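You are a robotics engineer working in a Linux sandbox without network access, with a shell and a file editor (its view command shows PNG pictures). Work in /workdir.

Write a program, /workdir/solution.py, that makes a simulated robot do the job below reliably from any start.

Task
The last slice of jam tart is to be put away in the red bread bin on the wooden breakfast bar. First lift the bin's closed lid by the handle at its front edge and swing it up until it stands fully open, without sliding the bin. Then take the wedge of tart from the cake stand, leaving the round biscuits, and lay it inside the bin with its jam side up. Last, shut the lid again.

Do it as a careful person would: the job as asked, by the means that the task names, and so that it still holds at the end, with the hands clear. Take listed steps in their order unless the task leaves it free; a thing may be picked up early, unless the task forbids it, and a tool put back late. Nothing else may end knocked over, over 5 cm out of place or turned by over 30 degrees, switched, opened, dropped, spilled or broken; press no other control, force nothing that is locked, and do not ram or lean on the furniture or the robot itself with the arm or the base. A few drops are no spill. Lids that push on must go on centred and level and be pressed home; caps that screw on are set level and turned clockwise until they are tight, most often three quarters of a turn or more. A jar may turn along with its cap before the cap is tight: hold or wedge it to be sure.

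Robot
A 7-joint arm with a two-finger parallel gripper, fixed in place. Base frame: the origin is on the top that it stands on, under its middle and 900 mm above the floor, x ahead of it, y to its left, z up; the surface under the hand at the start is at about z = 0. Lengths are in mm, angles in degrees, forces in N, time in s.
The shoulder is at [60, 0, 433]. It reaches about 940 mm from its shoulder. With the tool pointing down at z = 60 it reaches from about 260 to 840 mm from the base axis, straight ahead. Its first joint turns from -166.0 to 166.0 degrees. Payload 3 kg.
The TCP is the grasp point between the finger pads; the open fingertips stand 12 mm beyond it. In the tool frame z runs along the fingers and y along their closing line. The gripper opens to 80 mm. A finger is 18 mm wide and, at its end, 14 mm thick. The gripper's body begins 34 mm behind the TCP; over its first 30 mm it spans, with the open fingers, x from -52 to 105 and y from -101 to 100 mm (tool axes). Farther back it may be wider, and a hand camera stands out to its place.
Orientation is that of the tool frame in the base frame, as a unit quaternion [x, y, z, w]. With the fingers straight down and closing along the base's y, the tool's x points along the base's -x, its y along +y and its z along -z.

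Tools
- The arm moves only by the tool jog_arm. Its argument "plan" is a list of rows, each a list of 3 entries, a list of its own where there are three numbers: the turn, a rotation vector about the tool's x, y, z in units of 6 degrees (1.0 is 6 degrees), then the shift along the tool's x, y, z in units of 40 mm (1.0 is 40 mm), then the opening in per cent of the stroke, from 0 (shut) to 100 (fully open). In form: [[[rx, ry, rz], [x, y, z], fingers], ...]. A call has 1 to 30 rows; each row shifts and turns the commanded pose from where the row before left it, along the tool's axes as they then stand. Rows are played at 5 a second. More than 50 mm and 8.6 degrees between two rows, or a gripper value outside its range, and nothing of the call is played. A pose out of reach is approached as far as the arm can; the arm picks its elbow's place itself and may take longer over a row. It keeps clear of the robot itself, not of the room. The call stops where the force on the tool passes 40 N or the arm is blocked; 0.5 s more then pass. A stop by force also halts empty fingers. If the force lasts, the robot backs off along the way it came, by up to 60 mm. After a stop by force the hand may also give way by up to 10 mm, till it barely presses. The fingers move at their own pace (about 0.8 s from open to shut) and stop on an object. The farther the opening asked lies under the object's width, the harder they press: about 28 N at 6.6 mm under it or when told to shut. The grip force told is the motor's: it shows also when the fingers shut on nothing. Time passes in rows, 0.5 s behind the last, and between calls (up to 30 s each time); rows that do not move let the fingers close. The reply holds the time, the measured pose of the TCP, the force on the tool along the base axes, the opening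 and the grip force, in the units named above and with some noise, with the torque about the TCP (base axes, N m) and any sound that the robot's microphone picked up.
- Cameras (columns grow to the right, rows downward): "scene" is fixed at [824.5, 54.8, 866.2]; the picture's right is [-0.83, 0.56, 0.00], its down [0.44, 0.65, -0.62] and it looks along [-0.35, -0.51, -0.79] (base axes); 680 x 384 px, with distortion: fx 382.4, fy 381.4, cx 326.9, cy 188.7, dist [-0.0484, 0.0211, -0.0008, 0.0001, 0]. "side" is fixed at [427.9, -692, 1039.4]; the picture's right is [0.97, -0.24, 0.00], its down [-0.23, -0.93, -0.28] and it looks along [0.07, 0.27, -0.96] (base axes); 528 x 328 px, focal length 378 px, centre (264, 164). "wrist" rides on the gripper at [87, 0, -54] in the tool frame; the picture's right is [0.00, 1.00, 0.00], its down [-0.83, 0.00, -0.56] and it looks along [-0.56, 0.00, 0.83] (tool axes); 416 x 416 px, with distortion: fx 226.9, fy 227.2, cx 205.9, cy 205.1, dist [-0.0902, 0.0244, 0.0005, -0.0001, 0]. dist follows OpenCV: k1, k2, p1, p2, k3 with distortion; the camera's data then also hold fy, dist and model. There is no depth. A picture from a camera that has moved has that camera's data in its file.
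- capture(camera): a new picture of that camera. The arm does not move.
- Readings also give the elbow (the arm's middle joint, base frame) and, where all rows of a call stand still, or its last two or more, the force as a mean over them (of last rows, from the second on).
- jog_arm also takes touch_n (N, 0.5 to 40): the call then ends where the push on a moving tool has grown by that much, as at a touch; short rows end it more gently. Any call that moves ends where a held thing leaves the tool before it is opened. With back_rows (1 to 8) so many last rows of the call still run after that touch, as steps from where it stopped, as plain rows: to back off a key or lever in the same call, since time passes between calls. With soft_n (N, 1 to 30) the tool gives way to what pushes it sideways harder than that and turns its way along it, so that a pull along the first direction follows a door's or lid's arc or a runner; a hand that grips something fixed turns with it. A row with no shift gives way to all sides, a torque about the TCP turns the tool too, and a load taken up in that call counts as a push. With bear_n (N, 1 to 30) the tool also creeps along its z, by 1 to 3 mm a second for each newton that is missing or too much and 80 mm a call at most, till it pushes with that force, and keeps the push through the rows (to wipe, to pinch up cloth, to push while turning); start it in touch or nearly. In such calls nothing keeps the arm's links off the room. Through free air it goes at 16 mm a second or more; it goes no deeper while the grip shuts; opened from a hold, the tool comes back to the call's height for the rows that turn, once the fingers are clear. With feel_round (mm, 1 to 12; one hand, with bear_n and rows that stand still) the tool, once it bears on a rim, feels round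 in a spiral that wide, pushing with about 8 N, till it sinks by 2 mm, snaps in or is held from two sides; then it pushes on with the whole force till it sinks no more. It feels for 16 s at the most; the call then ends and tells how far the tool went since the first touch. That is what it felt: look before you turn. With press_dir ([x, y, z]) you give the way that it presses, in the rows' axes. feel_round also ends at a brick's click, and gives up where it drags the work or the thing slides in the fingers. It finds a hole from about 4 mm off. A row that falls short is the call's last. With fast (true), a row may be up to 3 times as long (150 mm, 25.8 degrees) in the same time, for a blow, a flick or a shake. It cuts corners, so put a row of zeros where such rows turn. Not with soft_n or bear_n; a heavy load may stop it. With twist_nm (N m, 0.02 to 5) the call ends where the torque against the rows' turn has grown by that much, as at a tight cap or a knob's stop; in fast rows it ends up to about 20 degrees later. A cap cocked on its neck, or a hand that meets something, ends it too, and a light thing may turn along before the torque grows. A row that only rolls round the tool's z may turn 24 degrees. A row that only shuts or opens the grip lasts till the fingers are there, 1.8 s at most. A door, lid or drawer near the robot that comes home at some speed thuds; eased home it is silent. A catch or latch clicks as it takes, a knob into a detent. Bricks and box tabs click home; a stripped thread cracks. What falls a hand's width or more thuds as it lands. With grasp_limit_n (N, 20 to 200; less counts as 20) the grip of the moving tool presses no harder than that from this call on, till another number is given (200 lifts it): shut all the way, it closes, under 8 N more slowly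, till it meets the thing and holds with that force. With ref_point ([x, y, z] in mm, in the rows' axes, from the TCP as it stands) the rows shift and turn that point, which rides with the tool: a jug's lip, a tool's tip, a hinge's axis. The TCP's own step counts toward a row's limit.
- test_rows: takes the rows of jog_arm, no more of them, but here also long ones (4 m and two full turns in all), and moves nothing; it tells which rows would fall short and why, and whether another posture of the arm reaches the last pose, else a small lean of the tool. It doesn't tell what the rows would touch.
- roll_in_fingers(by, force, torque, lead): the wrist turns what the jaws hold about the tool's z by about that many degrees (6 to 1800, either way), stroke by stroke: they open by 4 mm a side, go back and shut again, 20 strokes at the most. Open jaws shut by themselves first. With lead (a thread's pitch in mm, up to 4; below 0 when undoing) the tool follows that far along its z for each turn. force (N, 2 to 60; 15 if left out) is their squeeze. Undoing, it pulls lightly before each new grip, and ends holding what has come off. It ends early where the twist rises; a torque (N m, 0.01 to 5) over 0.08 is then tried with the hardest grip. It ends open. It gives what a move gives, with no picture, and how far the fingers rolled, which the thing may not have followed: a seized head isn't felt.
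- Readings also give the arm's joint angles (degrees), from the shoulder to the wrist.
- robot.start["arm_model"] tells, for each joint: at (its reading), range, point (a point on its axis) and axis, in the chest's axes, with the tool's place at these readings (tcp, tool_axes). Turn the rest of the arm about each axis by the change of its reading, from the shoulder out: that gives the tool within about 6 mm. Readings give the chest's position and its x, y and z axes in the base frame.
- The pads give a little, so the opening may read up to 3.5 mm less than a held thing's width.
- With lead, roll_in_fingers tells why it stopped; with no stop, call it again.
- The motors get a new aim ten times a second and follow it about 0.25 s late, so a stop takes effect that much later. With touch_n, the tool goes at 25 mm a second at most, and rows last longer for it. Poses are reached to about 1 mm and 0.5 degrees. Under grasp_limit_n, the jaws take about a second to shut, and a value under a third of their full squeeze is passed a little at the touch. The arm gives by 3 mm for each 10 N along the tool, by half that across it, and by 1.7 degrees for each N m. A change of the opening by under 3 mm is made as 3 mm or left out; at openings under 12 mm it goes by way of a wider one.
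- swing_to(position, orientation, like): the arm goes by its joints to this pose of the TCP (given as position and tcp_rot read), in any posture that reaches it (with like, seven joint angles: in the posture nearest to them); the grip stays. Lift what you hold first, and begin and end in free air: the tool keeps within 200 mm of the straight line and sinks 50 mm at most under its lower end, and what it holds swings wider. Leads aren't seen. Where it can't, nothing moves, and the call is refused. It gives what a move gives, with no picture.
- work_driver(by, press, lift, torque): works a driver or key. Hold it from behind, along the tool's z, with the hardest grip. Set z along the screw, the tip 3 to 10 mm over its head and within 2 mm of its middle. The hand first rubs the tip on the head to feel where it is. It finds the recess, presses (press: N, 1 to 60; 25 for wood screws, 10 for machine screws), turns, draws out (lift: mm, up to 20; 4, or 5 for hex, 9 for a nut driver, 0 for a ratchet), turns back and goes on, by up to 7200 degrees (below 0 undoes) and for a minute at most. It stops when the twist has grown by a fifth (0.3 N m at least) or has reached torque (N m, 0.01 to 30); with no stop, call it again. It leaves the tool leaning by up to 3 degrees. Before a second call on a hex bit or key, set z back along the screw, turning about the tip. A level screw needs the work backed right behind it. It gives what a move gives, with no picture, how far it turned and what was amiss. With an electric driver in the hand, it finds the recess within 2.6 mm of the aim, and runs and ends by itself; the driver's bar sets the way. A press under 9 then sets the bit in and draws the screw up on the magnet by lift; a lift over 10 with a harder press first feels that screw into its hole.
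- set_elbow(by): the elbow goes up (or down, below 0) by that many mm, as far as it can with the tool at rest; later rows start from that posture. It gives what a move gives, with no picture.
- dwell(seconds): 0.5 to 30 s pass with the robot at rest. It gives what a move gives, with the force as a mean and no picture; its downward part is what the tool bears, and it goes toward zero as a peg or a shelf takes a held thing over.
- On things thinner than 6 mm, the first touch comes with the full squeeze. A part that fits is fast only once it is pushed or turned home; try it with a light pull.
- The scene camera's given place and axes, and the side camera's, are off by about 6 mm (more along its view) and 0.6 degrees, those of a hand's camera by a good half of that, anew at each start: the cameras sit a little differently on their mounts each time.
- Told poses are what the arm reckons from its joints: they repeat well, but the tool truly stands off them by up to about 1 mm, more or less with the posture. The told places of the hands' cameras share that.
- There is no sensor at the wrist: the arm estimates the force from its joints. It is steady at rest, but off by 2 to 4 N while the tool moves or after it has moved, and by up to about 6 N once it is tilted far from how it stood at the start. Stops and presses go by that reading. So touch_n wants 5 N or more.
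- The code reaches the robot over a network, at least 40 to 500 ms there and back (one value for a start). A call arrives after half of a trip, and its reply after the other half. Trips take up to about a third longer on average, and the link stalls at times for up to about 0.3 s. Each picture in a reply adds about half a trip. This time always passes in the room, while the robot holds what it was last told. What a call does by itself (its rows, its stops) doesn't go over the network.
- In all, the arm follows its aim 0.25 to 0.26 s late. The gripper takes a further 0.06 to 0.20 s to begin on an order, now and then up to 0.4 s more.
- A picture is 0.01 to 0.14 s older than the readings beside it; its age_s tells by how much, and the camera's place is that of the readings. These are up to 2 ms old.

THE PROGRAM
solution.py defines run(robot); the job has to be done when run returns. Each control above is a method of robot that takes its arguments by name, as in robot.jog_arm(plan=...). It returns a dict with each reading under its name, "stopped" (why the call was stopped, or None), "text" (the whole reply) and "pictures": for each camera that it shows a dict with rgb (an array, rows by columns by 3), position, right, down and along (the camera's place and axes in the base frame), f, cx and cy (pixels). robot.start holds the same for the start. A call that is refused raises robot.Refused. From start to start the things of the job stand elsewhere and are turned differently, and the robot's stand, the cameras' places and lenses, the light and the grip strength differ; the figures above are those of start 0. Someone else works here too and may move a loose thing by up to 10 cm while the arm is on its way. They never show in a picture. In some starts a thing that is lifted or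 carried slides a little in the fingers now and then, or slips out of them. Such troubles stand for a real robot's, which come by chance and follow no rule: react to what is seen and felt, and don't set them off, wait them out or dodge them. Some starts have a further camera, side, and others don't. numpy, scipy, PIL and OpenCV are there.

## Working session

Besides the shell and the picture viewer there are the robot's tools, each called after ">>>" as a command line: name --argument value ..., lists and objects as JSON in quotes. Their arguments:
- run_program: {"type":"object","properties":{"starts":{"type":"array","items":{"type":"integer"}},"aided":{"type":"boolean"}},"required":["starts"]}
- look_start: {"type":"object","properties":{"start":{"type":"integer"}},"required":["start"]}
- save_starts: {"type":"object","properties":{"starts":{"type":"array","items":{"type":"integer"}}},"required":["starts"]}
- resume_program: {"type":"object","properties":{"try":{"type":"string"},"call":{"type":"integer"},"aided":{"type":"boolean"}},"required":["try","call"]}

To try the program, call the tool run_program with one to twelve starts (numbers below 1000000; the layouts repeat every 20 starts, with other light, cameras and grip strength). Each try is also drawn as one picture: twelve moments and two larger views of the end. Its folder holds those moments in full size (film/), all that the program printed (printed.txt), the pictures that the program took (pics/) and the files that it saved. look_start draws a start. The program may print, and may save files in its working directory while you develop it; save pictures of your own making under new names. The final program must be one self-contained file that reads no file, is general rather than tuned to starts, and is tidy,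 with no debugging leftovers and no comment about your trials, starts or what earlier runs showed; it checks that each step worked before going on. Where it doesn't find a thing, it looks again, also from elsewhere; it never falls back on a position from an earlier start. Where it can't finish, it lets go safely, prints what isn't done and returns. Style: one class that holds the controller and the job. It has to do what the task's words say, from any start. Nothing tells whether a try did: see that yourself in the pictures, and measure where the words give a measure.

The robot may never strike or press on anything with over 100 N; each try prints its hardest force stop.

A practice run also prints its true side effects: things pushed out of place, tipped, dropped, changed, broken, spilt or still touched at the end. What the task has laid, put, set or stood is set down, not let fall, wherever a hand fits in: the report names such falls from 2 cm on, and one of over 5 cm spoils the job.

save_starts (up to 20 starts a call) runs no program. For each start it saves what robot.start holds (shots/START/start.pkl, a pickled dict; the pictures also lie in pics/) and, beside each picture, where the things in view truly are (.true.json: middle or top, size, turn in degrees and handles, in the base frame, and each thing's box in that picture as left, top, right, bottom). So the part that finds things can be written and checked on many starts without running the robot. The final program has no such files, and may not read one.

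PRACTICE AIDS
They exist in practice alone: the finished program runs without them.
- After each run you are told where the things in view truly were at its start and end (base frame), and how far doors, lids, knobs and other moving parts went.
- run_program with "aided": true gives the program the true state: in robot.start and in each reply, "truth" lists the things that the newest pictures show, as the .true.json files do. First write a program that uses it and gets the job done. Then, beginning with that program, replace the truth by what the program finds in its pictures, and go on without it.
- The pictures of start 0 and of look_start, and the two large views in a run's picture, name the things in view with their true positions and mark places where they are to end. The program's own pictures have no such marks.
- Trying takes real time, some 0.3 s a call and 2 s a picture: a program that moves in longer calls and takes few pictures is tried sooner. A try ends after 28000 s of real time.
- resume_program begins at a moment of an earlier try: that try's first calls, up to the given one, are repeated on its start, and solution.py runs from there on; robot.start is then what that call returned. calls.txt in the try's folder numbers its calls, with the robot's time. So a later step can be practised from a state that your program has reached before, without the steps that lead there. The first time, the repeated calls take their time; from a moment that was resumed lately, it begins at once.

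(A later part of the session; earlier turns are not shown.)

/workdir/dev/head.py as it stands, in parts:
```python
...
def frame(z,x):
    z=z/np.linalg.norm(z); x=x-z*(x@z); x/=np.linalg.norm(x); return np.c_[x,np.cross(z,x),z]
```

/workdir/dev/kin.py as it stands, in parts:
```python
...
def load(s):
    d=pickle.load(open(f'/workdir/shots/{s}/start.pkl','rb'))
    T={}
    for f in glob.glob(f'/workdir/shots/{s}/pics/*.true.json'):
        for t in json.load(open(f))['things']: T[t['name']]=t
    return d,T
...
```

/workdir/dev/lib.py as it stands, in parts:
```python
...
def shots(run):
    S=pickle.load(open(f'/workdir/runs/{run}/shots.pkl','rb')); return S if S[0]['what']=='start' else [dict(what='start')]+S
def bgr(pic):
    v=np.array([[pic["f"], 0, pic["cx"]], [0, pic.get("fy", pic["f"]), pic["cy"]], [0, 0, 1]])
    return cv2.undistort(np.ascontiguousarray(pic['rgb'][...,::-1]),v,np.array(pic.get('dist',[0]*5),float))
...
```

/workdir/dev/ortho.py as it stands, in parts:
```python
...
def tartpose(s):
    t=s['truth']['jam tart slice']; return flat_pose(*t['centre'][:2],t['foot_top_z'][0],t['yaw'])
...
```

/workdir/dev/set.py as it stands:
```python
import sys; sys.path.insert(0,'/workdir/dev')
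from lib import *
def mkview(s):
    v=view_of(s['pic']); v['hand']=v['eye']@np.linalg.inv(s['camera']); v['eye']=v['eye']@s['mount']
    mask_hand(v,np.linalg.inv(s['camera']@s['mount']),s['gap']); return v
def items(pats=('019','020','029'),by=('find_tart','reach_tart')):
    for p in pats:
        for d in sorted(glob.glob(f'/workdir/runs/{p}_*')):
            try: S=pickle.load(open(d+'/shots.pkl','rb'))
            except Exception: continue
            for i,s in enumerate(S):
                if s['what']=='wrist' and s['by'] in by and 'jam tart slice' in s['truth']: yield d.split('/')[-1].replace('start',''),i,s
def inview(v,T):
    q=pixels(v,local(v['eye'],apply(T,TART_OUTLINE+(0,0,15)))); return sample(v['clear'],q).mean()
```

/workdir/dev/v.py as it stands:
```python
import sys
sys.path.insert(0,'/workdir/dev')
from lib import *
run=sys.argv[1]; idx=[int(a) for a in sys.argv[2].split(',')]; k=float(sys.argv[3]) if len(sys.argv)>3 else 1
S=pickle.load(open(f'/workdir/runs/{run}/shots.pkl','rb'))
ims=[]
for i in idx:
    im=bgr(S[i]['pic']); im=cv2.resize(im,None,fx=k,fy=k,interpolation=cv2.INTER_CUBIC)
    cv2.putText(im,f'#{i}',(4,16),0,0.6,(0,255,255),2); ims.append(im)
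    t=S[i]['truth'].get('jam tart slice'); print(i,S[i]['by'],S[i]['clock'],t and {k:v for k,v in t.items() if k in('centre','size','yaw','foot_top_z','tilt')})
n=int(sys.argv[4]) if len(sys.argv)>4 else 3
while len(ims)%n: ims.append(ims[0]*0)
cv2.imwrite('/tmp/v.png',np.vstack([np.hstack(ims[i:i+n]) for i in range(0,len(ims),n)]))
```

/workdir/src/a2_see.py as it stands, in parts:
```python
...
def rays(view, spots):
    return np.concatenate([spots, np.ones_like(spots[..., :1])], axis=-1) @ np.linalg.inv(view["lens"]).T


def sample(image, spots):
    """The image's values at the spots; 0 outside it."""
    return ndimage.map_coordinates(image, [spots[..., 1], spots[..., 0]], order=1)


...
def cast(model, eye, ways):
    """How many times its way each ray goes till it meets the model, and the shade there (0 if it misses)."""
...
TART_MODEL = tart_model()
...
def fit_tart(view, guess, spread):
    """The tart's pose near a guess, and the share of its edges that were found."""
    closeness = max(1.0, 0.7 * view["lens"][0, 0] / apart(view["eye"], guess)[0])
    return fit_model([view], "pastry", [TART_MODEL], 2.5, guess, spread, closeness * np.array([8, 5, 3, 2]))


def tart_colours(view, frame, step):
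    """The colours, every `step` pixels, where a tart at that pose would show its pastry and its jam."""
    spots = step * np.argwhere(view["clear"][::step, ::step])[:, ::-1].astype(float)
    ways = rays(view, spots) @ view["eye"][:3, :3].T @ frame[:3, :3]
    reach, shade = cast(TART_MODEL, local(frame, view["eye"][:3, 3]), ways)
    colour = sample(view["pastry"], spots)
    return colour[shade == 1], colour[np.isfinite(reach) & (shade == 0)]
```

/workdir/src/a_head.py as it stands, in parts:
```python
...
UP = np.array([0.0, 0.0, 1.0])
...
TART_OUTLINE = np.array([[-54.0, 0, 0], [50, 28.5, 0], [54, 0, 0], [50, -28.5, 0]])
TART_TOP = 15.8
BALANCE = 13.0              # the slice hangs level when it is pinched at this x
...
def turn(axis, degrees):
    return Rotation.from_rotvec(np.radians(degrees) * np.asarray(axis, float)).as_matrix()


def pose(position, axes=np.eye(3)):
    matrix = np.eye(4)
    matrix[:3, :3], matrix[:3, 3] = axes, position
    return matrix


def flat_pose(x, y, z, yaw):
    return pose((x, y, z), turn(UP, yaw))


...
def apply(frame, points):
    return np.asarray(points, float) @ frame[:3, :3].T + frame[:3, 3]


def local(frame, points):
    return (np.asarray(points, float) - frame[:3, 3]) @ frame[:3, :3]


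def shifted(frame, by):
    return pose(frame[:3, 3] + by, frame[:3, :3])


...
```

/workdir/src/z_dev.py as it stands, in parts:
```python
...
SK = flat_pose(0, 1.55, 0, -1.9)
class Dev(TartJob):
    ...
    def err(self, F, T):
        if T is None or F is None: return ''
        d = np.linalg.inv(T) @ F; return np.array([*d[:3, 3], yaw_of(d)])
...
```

View /tmp/v.png

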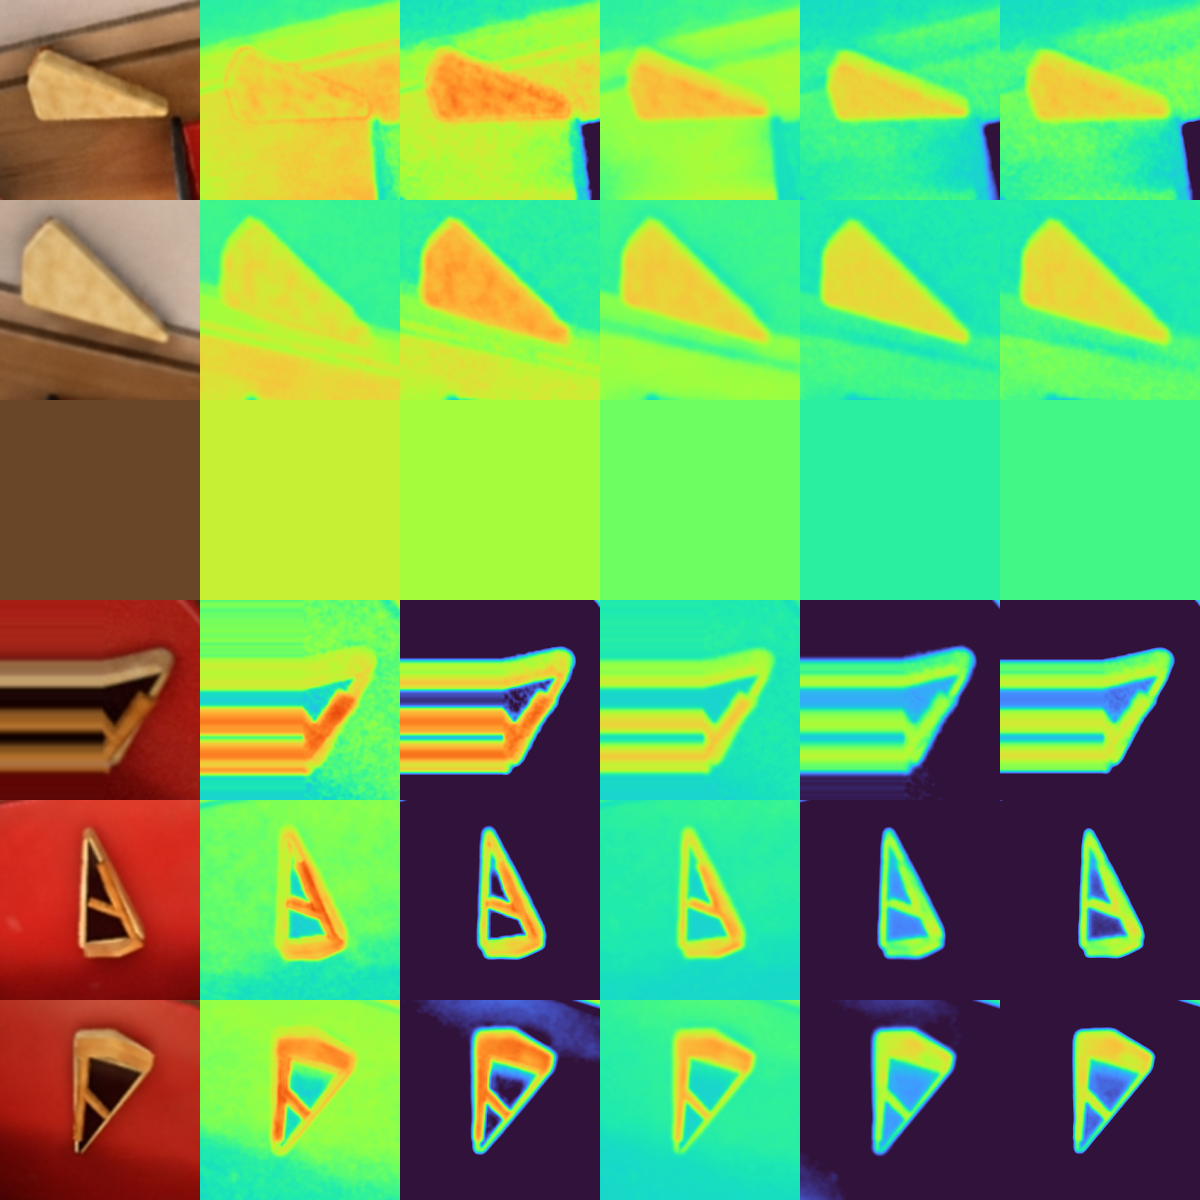

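```bash
cd /workdir/dev && cat > ev8.py <<'E'
from set import *
import collections
R=collections.defaultdict(list); rng=np.random.default_rng(0)
for name,i,s in items():
    t=s['truth']['jam tart slice']
    if t['tilt']>2 or name in('019_7','019_5','019_3','020_3'): continue
    T=tartpose(s)@SK; v=mkview(s)
    if inview(v,T)<0.99 or s['tool'][2,3]<T[2,3]+25: continue
    grp=('plate' if T[2,3]>90 else 'bin',  'far' if s['by']=='find_tart' else 'near')
    G=T@flat_pose(*rng.normal(0,2,2),0,rng.normal(0,2)); p0=v['pastry']
    b,g,r=np.moveaxis(cv2.GaussianBlur(bgr(s['pic']).astype(np.float32),(0,0),0.6),-1,0)
    for k,c in dict(b=p0-v['red'],c=(np.minimum(g,r)-b)/200,d=(3*g-r-2*b)/300,e=(3*g-r-2*b)/(g+200)*1.3,f=(4*g-r-3*b)/(g+200),g=(6*g-r-5*b)/(g+200)*0.5).items():
        v['pastry']=c; F,sh=fit_tart(v,G,(8,8,.5,.1,.1,8)); a,bb=tart_colours(v,F,3)
        R[grp+(k,)].append([sh,*np.abs(err(F,T)[[0,1,3]]),np.median(a)-np.median(bb) if len(bb) else np.nan])
for k in sorted(R):
    A=np.array(R[k]); print(*k,len(A),'share',np.percentile(A[:,0],[0,10,50]),'err90',np.percentile(A[:,1:4],90,axis=0),'max',A[:,1:4].max(0),'contrast',np.nanpercentile(A[:,4],[0,10,50]))
E
time python3 ev8.py
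```

```text
bin far b 21 share [0.52 0.55 0.68] err90 [2.72 2.   1.03] max [5.12 4.15 1.2 ] contrast [0.12 0.15 0.36]
bin far c 21 share [0.78 0.8  0.94] err90 [2.01 1.55 0.51] max [3.19 2.57 0.73] contrast [0.1  0.14 0.2 ]
bin far d 21 share [0.79 0.8  0.94] err90 [2.18 1.66 0.59] max [3.21 3.12 0.68] contrast [0.08 0.1  0.17]
bin far e 21 share [0.52 0.64 0.83] err90 [2.29 2.31 0.75] max [4.2  3.14 1.  ] contrast [0.08 0.11 0.25]
bin far f 21 share [0.51 0.65 0.84] err90 [2.1  2.27 0.82] max [3.97 2.95 0.95] contrast [0.13 0.15 0.32]
bin far g 21 share [0.52 0.64 0.81] err90 [1.93 2.29 0.91] max [4.11 3.19 1.  ] contrast [0.11 0.16 0.27]
bin near b 3 share [0.79 0.81 0.9 ] err90 [1.04 1.87 0.66] max [1.12 1.9  0.7 ] contrast [0.56 0.56 0.58]
bin near c 3 share [0.63 0.65 0.74] err90 [0.62 1.87 0.55] max [0.72 1.88 0.56] contrast [0.19 0.19 0.22]
bin near d 3 share [0.66 0.68 0.75] err90 [0.75 1.89 0.56] max [0.88 1.91 0.57] contrast [0.19 0.2  0.22]
bin near e 3 share [0.72 0.75 0.84] err90 [1.04 1.79 0.57] max [1.15 1.8  0.57] contrast [0.3  0.31 0.35]
bin near f 3 share [0.74 0.76 0.85] err90 [1.07 1.77 0.52] max [1.19 1.78 0.53] contrast [0.36 0.37 0.41]
bin near g 3 share [0.75 0.77 0.85] err90 [1.08 1.75 0.49] max [1.21 1.76 0.5 ] contrast [0.31 0.32 0.36]
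plate far b 36 share [0.56 0.76 0.88] err90 [2.17 1.25 0.76] max [2.95 2.61 1.16] contrast [0.15 0.16 0.19]
plate far c 36 share [0.62 0.73 0.82] err90 [1.9  1.39 0.72] max [3.21 2.59 1.07] contrast [0.13 0.14 0.17]
plate far d 36 share [0.47 0.54 0.69] err90 [1.87 1.38 0.66] max [3.74 2.72 0.84] contrast [0.1  0.1  0.13]
plate far e 36 share [0.63 0.72 0.85] err90 [1.94 1.22 0.71] max [2.76 2.21 1.18] contrast [0.11 0.12 0.14]
plate far f 36 share [0.68 0.83 0.9 ] err90 [1.95 1.26 0.62] max [2.64 2.34 0.84] contrast [0.16 0.17 0.21]
plate far g 36 share [0.7  0.84 0.9 ] err90 [1.97 1.28 0.62] max [2.75 2.47 0.8 ] contrast [0.16 0.17 0.2 ]
plate near b 96 share [0.26 0.7  0.84] err90 [1.39 1.19 0.65] max [6.29 4.53 5.93] contrast [0.16 0.23 0.37]
plate near c 96 share [0.42 0.53 0.67] err90 [1.98 1.11 0.72] max [3.59 1.69 1.04] contrast [0.14 0.17 0.21]
plate near d 96 share [0.14 0.42 0.56] err90 [1.89 1.08 0.65] max [5.05 1.77 0.97] contrast [0.08 0.11 0.15]
plate near e 96 share [0.33 0.53 0.7 ] err90 [1.87 1.01 0.63] max [3.99 1.73 0.91] contrast [0.12 0.15 0.21]
plate near f 96 share [0.25 0.64 0.79] err90 [1.65 1.16 0.68] max [5.29 4.22 5.94] contrast [0.18 0.22 0.3 ]
plate near g 96 share [0.4  0.65 0.81] err90 [1.61 1.12 0.67] max [5.15 1.98 0.95] contrast [0.17 0.22 0.29]
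real	0m28.373s
user	0m55.852s
sys	0m0.421s
```

```bash
cd /workdir/dev && sed -i 's/for k,c in dict(.*).items():/for k,c in dict(a=(np.minimum(g,r)-b)\/130,b=(np.minimum(g,r)-b)\/100,c=np.maximum(6*g-r-5*b,0)\/550,d=np.maximum(6*g-r-5*b,-100)\/550,e=(np.minimum(g,r)-b)\/(g+200)*3).items():/' ev8.py && python3 ev8.py; grep -n "tart\|grip\|reach" ../runs/029_start13/log.txt | cut -c1-110
```

```text
bin far a 21 share [0.8  0.84 0.94] err90 [2.28 1.54 0.51] max [3.19 2.85 0.71] contrast [0.16 0.21 0.3 ]
bin far b 21 share [0.8  0.84 0.94] err90 [2.28 1.54 0.51] max [3.19 2.85 0.71] contrast [0.2  0.27 0.39]
bin far c 21 share [0.79 0.84 0.97] err90 [1.98 1.49 0.48] max [3.26 2.96 0.71] contrast [0.17 0.2  0.31]
bin far d 21 share [0.78 0.84 0.94] err90 [2.31 1.57 0.56] max [3.17 2.84 0.64] contrast [0.15 0.2  0.31]
bin far e 21 share [0.58 0.64 0.76] err90 [1.65 1.54 1.2 ] max [4.06 2.77 1.3 ] contrast [0.14 0.22 0.35]
bin near a 3 share [0.65 0.67 0.74] err90 [0.62 1.87 0.55] max [0.72 1.88 0.55] contrast [0.29 0.3  0.34]
bin near b 3 share [0.66 0.68 0.74] err90 [0.62 1.87 0.55] max [0.72 1.88 0.55] contrast [0.37 0.39 0.44]
bin near c 3 share [0.64 0.64 0.65] err90 [0.56 1.88 0.58] max [0.59 1.9  0.59] contrast [0.27 0.28 0.32]
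bin near d 3 share [0.66 0.68 0.76] err90 [0.69 1.89 0.53] max [0.8  1.9  0.53] contrast [0.31 0.32 0.36]
bin near e 3 share [0.77 0.78 0.84] err90 [1.06 1.67 0.47] max [1.16 1.67 0.48] contrast [0.4  0.41 0.46]
plate far a 36 share [0.77 0.8  0.86] err90 [1.89 1.42 0.66] max [3.19 2.45 0.93] contrast [0.2  0.22 0.26]
plate far b 36 share [0.79 0.81 0.86] err90 [1.89 1.42 0.65] max [3.19 2.44 0.93] contrast [0.26 0.28 0.34]
plate far c 36 share [0.69 0.76 0.83] err90 [1.81 1.41 0.7 ] max [3.32 2.5  0.9 ] contrast [0.2  0.21 0.26]
plate far d 36 share [0.71 0.76 0.83] err90 [1.81 1.41 0.7 ] max [3.32 2.46 0.9 ] contrast [0.2  0.21 0.26]
plate far e 36 share [0.73 0.85 0.91] err90 [2.   1.28 0.57] max [2.87 2.59 0.81] contrast [0.23 0.25 0.3 ]
plate near a 96 share [0.49 0.62 0.73] err90 [1.93 1.1  0.73] max [5.63 1.68 1.08] contrast [0.21 0.26 0.33]
plate near b 96 share [0.53 0.64 0.74] err90 [1.88 1.1  0.72] max [5.97 1.7  1.08] contrast [0.28 0.33 0.42]
plate near c 96 share [0.46 0.6  0.71] err90 [1.96 1.08 0.7 ] max [5.56 1.7  1.09] contrast [0.2  0.25 0.31]
plate near d 96 share [0.46 0.6  0.71] err90 [1.96 1.09 0.69] max [5.54 1.7  1.09] contrast [0.2  0.25 0.32]
plate near e 96 share [0.29 0.69 0.83] err90 [1.6  1.19 0.69] max [5.59 4.53 6.01] contrast [0.26 0.32 0.41]
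14:44 #7 tart False
15:48 #8 tart False
16:50 #9 tart False
17:54 #10 tart False
18:59 #11 tart False
19:62 #12 tart True sh 0.79 d  err [ 0.6 -0.5  0.  -0.6]
20:70 grip 1.0 12 [ 76.  85. 245. 120.]
21:70 #13 tart True sh 0.69 d [-1.  -0.4  0.  -0.3] err [-0.4 -0.9  0.  -0.9]
22:72 #14 tart True sh 0.8 d [ 0.4  0.1  0.  -0. ] err [-0.  -0.8  0.  -0.9]
23:73 #15 tart True sh 0.73 d [-0.3 -0.3  0.  -0. ] err [-0.4 -1.1  0.  -1. ]
25:77 reach True 0.9
32:110 #21 tart False
33:114 #22 tart False
34:119 #23 tart False
35:121 #24 tart False
36:125 #25 tart False
37:129 #26 tart False
38:133 #27 tart False
39:140 #28 tart False
40:147 #29 tart False
41:151 #30 tart False
42:155 #31 tart False
43:160 #32 tart True sh 0.6 d [-0.9  2.3  0.  -2.8] err [-1.5  0.2  0.  -3.6]
57:199 #36 tart False
```

```bash
cd /workdir && grep -n "held \|grip" runs/029_start14/log.txt runs/029_start15/log.txt runs/029_start13/log.txt | grep -v stop | cut -c10-130; python3 dev/v.py 029_start14 11,12,18,19,20,21 0.9 3 >/dev/null
```

```text
start14/log.txt:15:51 grip -1.0 -12 [-107.   85.  245.  120.]
start14/log.txt:22:66 #12 held -16 25.9 40.5/0.6 tilt 0 slid [-1.4  0.5 -1.8  1. ]
start14/log.txt:24:82 grip 1.0 12 [ 74.  85. 245. 120.]
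start14/log.txt:31:97 #18 held 0 0.1 38.9/1.8 tilt 0 slid [ 2.8  1.5 -0.4  1.1]
start14/log.txt:32:102 #19 held 0 0.3 38.9/1.3 tilt 0 slid [ 2.5  0.5 -0.4  0.7]
start14/log.txt:33:107 #20 held 0 0.2 38.9/1.5 tilt 0 slid [3.3 1.2 0.1 1.8]
start14/log.txt:34:111 #21 held 0 0.1 38.9/1.2 tilt 0 slid [ 3.6  1.1 -0.1  1.6]
start15/log.txt:17:52 grip -1.0 -12 [-98.  85. 245. 120.]
start15/log.txt:24:68 #12 held -8 9.4 40.8/0.7 tilt 6 slid [-0.4 -1.4  6.6 -0.7]
start15/log.txt:25:74 #13 held -8 9.2 40.8/1.0 tilt 7 slid [-2.8 -0.5  6.8 -0.2]
start15/log.txt:26:78 #14 held -8 9.4 40.8/0.5 tilt 7 slid [-2.8 -1.3  6.5 -0.9]
start15/log.txt:27:83 #15 held -8 9.5 40.8/0.9 tilt 8 slid [-3.1 -1.4  8.2 -0.4]
start13/log.txt:20:70 grip 1.0 12 [ 76.  85. 245. 120.]
start13/log.txt:28:85 #17 held 0 0.0 40.3/1.2 tilt 0 slid [ 0.5 -1.3  0.1 -1. ]
start13/log.txt:29:90 #18 held 0 0.1 40.3/1.4 tilt 0 slid [ 0.9 -0.3  0.9 -0.1]
start13/log.txt:30:94 #19 held 0 0.1 40.3/0.9 tilt 0 slid [ 0.5 -1.1  0.4 -0.7]
start13/log.txt:31:98 #20 held 0 0.4 40.3/0.7 tilt 0 slid [ 0.2 -0.1  0.5 -0.8]
```

View /tmp/v.png

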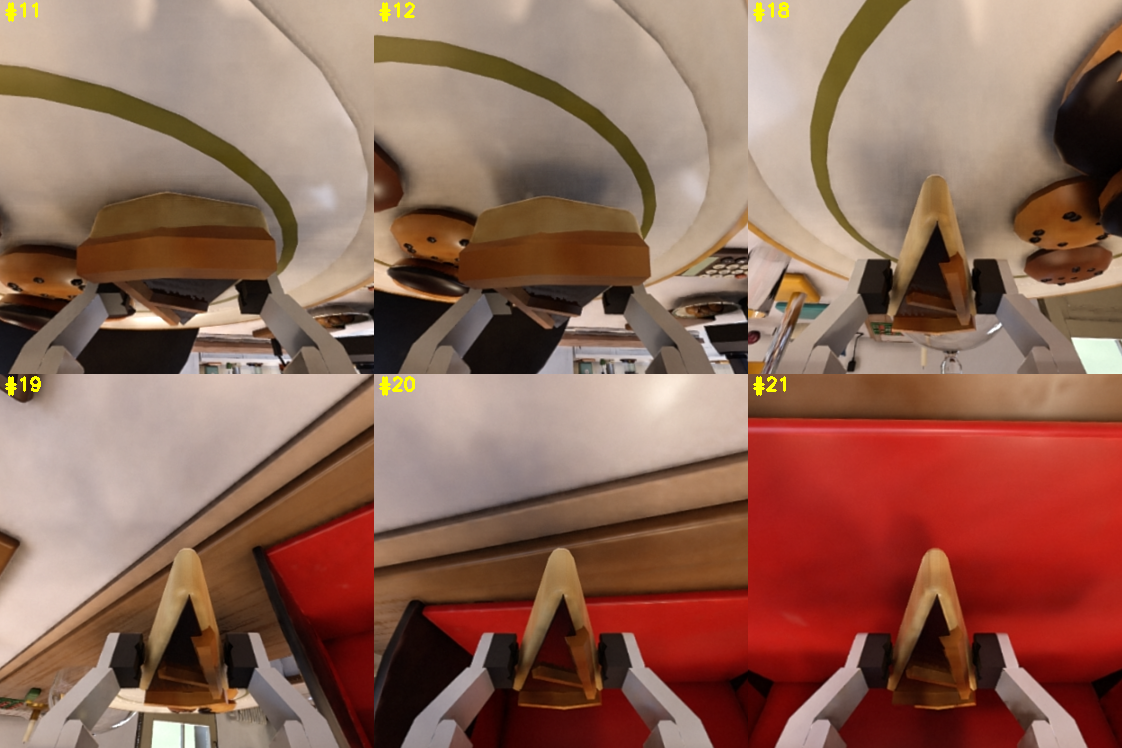

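```bash
cd /workdir/dev && cat > ev9.py <<'E'
from set import *
import collections
def cover(view,frame,spots,model=TART_MODEL):
    ways = rays(view, spots) @ view["eye"][:3, :3].T @ frame[:3, :3]
    reach, shade = cast(model, local(frame, view["eye"][:3, 3]), ways); return np.isfinite(reach),shade
R=collections.defaultdict(list); names=[]
for p in ('019','020','029'):
  for d in sorted(glob.glob(f'/workdir/runs/{p}_*')):
    S=pickle.load(open(d+'/shots.pkl','rb'))
    for i,s in enumerate(S):
        if s['by']=='reach_tart': taken=np.linalg.inv(s['tool'])@s['tart']
        if s['by']!='see_held': continue
        v=mkview(s); b,g,r=np.moveaxis(cv2.GaussianBlur(bgr(s['pic']).astype(np.float32),(0,0),0.6),-1,0)
        y=(np.minimum(g,r)-b)/100
        level=v['hand']@taken; pads=pose((BALANCE,0,TART_TOP/2)); spots=5*np.argwhere(v['clear'][::5,::5])[:,::-1].astype(float)
        H=list(itertools.product(range(-32,33,4),(0,4,8)))
        F=[shifted(level@pads@pose((0,0,0),turn((0,1,0),t))@np.linalg.inv(pads),-sl*UP) for t,sl in H]
        C=[cover(v,f,spots) for f in F]; any_=np.any([c[0] for c in C],0); P=np.array([c[1] for c in C])[:,any_]
        P=P-P.mean(1,keepdims=True); P/=np.linalg.norm(P,axis=1,keepdims=True)+1e-9
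        t=s['truth']['jam tart slice']; true_sag=level[2,3]-t['foot_top_z'][0]
        names.append((d[-11:],i,t['tilt'],round(true_sag,1)))
        for k,c in dict(p=v['pastry'],y=y,pr=np.clip(v['pastry']-v['red'],0,None),py=np.clip(v['pastry'],0,0.3)+np.clip(y,0,0.3),yc=np.clip(y,0,0.35),pc=np.clip(v['pastry'],0,0.25),prc=np.clip(v['pastry']-0.5*v['red'],0,0.25)).items():
            x=sample(c,spots[any_]); x=x-x.mean(); x/=np.linalg.norm(x); sc=P@x; j=np.argmax(sc-np.array([0.001*abs(a)+0.003*b for a,b in H]))
            R[k].append((H[j][0],level[2,3]-apply(F[j],TART_OUTLINE)[:,2].min()-true_sag,sc[j]))
for k,A in R.items():
    A=np.array(A); print(k,len(A),'sag err',np.percentile(A[:,1],[0,5,50,95,100]),'corr',np.percentile(A[:,2],[0,10,50]),[(names[i],A[i,0]) for i in np.where(abs(A[:,1])>7)[0]][:5])
E
time python3 ev9.py
```

```text
p 107 sag err [-4.66 -0.84  4.8  57.39 57.97] corr [0.11 0.34 0.71] [(('/019_start0', 11, 0, np.float64(-22.7)), np.float64(20.0)), (('/019_start0', 12, 1, np.float64(-22.9)), np.float64(8.0)), (('/019_start0', 13, 1, np.float64(-22.2)), np.float64(-32.0)), (('/019_start0', 14, 1, np.float64(-22.5)), np.float64(20.0)), (('/019_start1', 11, 18, np.float64(-6.4)), np.float64(28.0))]
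y 107 sag err [-4.66 -0.9   5.05 57.39 58.16] corr [0.08 0.44 0.7 ] [(('/019_start0', 11, 0, np.float64(-22.7)), np.float64(20.0)), (('/019_start0', 12, 1, np.float64(-22.9)), np.float64(20.0)), (('/019_start0', 13, 1, np.float64(-22.2)), np.float64(20.0)), (('/019_start0', 14, 1, np.float64(-22.5)), np.float64(20.0)), (('/019_start1', 11, 18, np.float64(-6.4)), np.float64(28.0))]
pr 107 sag err [-4.66 -0.47  5.83 57.39 58.9 ] corr [0.13 0.37 0.69] [(('/019_start0', 11, 0, np.float64(-22.7)), np.float64(20.0)), (('/019_start0', 12, 1, np.float64(-22.9)), np.float64(20.0)), (('/019_start0', 13, 1, np.float64(-22.2)), np.float64(20.0)), (('/019_start0', 14, 1, np.float64(-22.5)), np.float64(20.0)), (('/019_start1', 11, 18, np.float64(-6.4)), np.float64(28.0))]
py 107 sag err [-9.29 -0.9   5.01 57.39 57.97] corr [0.1  0.35 0.7 ] [(('/019_start0', 11, 0, np.float64(-22.7)), np.float64(20.0)), (('/019_start0', 12, 1, np.float64(-22.9)), np.float64(8.0)), (('/019_start0', 13, 1, np.float64(-22.2)), np.float64(-20.0)), (('/019_start0', 14, 1, np.float64(-22.5)), np.float64(20.0)), (('/019_start1', 11, 18, np.float64(-6.4)), np.float64(28.0))]
yc 107 sag err [-9.29 -0.9   5.43 57.39 58.16] corr [0.08 0.41 0.68] [(('/019_start0', 11, 0, np.float64(-22.7)), np.float64(20.0)), (('/019_start0', 12, 1, np.float64(-22.9)), np.float64(20.0)), (('/019_start0', 13, 1, np.float64(-22.2)), np.float64(20.0)), (('/019_start0', 14, 1, np.float64(-22.5)), np.float64(20.0)), (('/019_start1', 11, 18, np.float64(-6.4)), np.float64(28.0))]
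pc 107 sag err [-4.66 -1.35  4.49 57.39 57.97] corr [0.1  0.3  0.71] [(('/019_start0', 11, 0, np.float64(-22.7)), np.float64(20.0)), (('/019_start0', 12, 1, np.float64(-22.9)), np.float64(8.0)), (('/019_start0', 13, 1, np.float64(-22.2)), np.float64(-20.0)), (('/019_start0', 14, 1, np.float64(-22.5)), np.float64(20.0)), (('/019_start1', 11, 18, np.float64(-6.4)), np.float64(28.0))]
prc 107 sag err [-4.66 -0.84  4.98 57.21 57.97] corr [0.1  0.34 0.71] [(('/019_start0', 11, 0, np.float64(-22.7)), np.float64(20.0)), (('/019_start0', 12, 1, np.float64(-22.9)), np.float64(20.0)), (('/019_start0', 13, 1, np.float64(-22.2)), np.float64(-12.0)), (('/019_start0', 14, 1, np.float64(-22.5)), np.float64(20.0)), (('/019_start1', 11, 18, np.float64(-6.4)), np.float64(28.0))]
real	0m25.917s
user	0m26.007s
sys	0m0.386s
```

```bash
cd /workdir/dev && sed -i "s/for p in ('019','020','029')/for p in ('020','029')/; s/round(true_sag,1)/float(round(true_sag,1))/; s/(names\[i\],A\[i,0\])/(*names[i],int(A[i,0]))/" ev9.py && python3 ev9.py
```

```text
p 62 sag err [-4.66 -3.5   0.2  12.67 27.45] corr [0.4  0.55 0.74] [('/020_start6', 13, 1, -3.7, -16), ('/020_start6', 14, 1, -3.6, -8), ('029_start14', 12, 0, -1.5, -16), ('029_start15', 12, 6, 5.9, -20), ('029_start32', 12, 11, 13.4, -16)]
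y 62 sag err [-4.66 -3.5   0.27 19.68 27.45] corr [0.37 0.54 0.74] [('/020_start6', 13, 1, -3.7, 4), ('029_start13', 18, 0, 0.6, -8), ('029_start14', 12, 0, -1.5, -16), ('029_start15', 12, 6, 5.9, -20), ('029_start15', 13, 7, 6.7, -20)]
pr 62 sag err [-4.66 -0.87  0.25 19.68 27.45] corr [0.34 0.53 0.72] [('/020_start6', 13, 1, -3.7, 4), ('029_start14', 12, 0, -1.5, -16), ('029_start15', 12, 6, 5.9, -20), ('029_start15', 13, 7, 6.7, -20), ('029_start15', 14, 7, 6.4, -16)]
py 62 sag err [-9.29 -3.5   0.2  19.23 27.45] corr [0.36 0.57 0.75] [('/020_start2', 13, 7, 9.4, 0), ('/020_start2', 14, 7, 9.2, 0), ('/020_start6', 13, 1, -3.7, -16), ('/020_start6', 14, 1, -3.6, -8), ('029_start14', 12, 0, -1.5, -16)]
yc 62 sag err [-9.29 -3.5   0.27 19.92 34.21] corr [0.36 0.53 0.72] [('/020_start2', 13, 7, 9.4, 0), ('/020_start2', 14, 7, 9.2, 0), ('/020_start6', 12, 1, -3.1, -8), ('/020_start6', 13, 1, -3.7, -24), ('/020_start6', 14, 1, -3.6, -8)]
pc 62 sag err [-4.66 -3.5   0.2   7.89 27.45] corr [0.37 0.56 0.74] [('/020_start6', 13, 1, -3.7, -4), ('029_start14', 12, 0, -1.5, -16), ('029_start15', 12, 6, 5.9, -20), ('029_start32', 20, 11, 15.0, -16), ('029_start32', 21, 11, 14.1, -16)]
prc 62 sag err [-4.66 -3.5   0.2  15.41 27.45] corr [0.33 0.53 0.75] [('/020_start6', 13, 1, -3.7, -4), ('/020_start6', 14, 1, -3.6, -8), ('029_start14', 12, 0, -1.5, -16), ('029_start15', 12, 6, 5.9, -20), ('029_start15', 13, 7, 6.7, -16)]
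```

```bash
cd /workdir/dev && sed -i "s/range(-32,33,4),(0,4,8)/range(-32,33,4),(0,)/" ev9.py && python3 ev9.py
```

```text
p 62 sag err [-4.91 -4.46  0.11  6.04 12.89] corr [0.39 0.59 0.75] [('/020_start6', 13, 1, -3.7, -8), ('/020_start6', 14, 1, -3.6, -8)]
y 62 sag err [-4.66 -3.5   0.25  6.45  8.97] corr [0.35 0.55 0.73] [('/020_start6', 13, 1, -3.7, -4), ('029_start13', 18, 0, 0.6, -8), ('029_start32', 12, 11, 13.4, -20)]
pr 62 sag err [-4.91 -4.38  0.04  6.19  8.29] corr [0.32 0.54 0.72] [('/020_start6', 13, 1, -3.7, -4), ('029_start32', 19, 11, 14.9, -20)]
py 62 sag err [-9.29 -3.86  0.15  6.18 12.88] corr [0.37 0.59 0.75] [('/020_start2', 13, 7, 9.4, 0), ('/020_start2', 14, 7, 9.2, 0), ('/020_start6', 13, 1, -3.7, -4), ('/020_start6', 14, 1, -3.6, -8), ('029_start32', 19, 11, 14.9, -20)]
yc 62 sag err [-9.29 -3.5   0.2   8.91 21.8 ] corr [0.37 0.56 0.73] [('/020_start2', 13, 7, 9.4, 0), ('/020_start2', 14, 7, 9.2, 0), ('/020_start6', 12, 1, -3.1, -8), ('/020_start6', 13, 1, -3.7, -16), ('/020_start6', 14, 1, -3.6, -8)]
pc 62 sag err [-4.91 -3.86  0.11  5.41  8.29] corr [0.41 0.6  0.76] [('/020_start6', 13, 1, -3.7, -4)]
prc 62 sag err [-5.87 -4.65  0.05  6.18 12.88] corr [0.36 0.56 0.76] [('/020_start6', 13, 1, -3.7, -4), ('/020_start6', 14, 1, -3.6, -8), ('029_start32', 19, 11, 14.9, -20)]
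```

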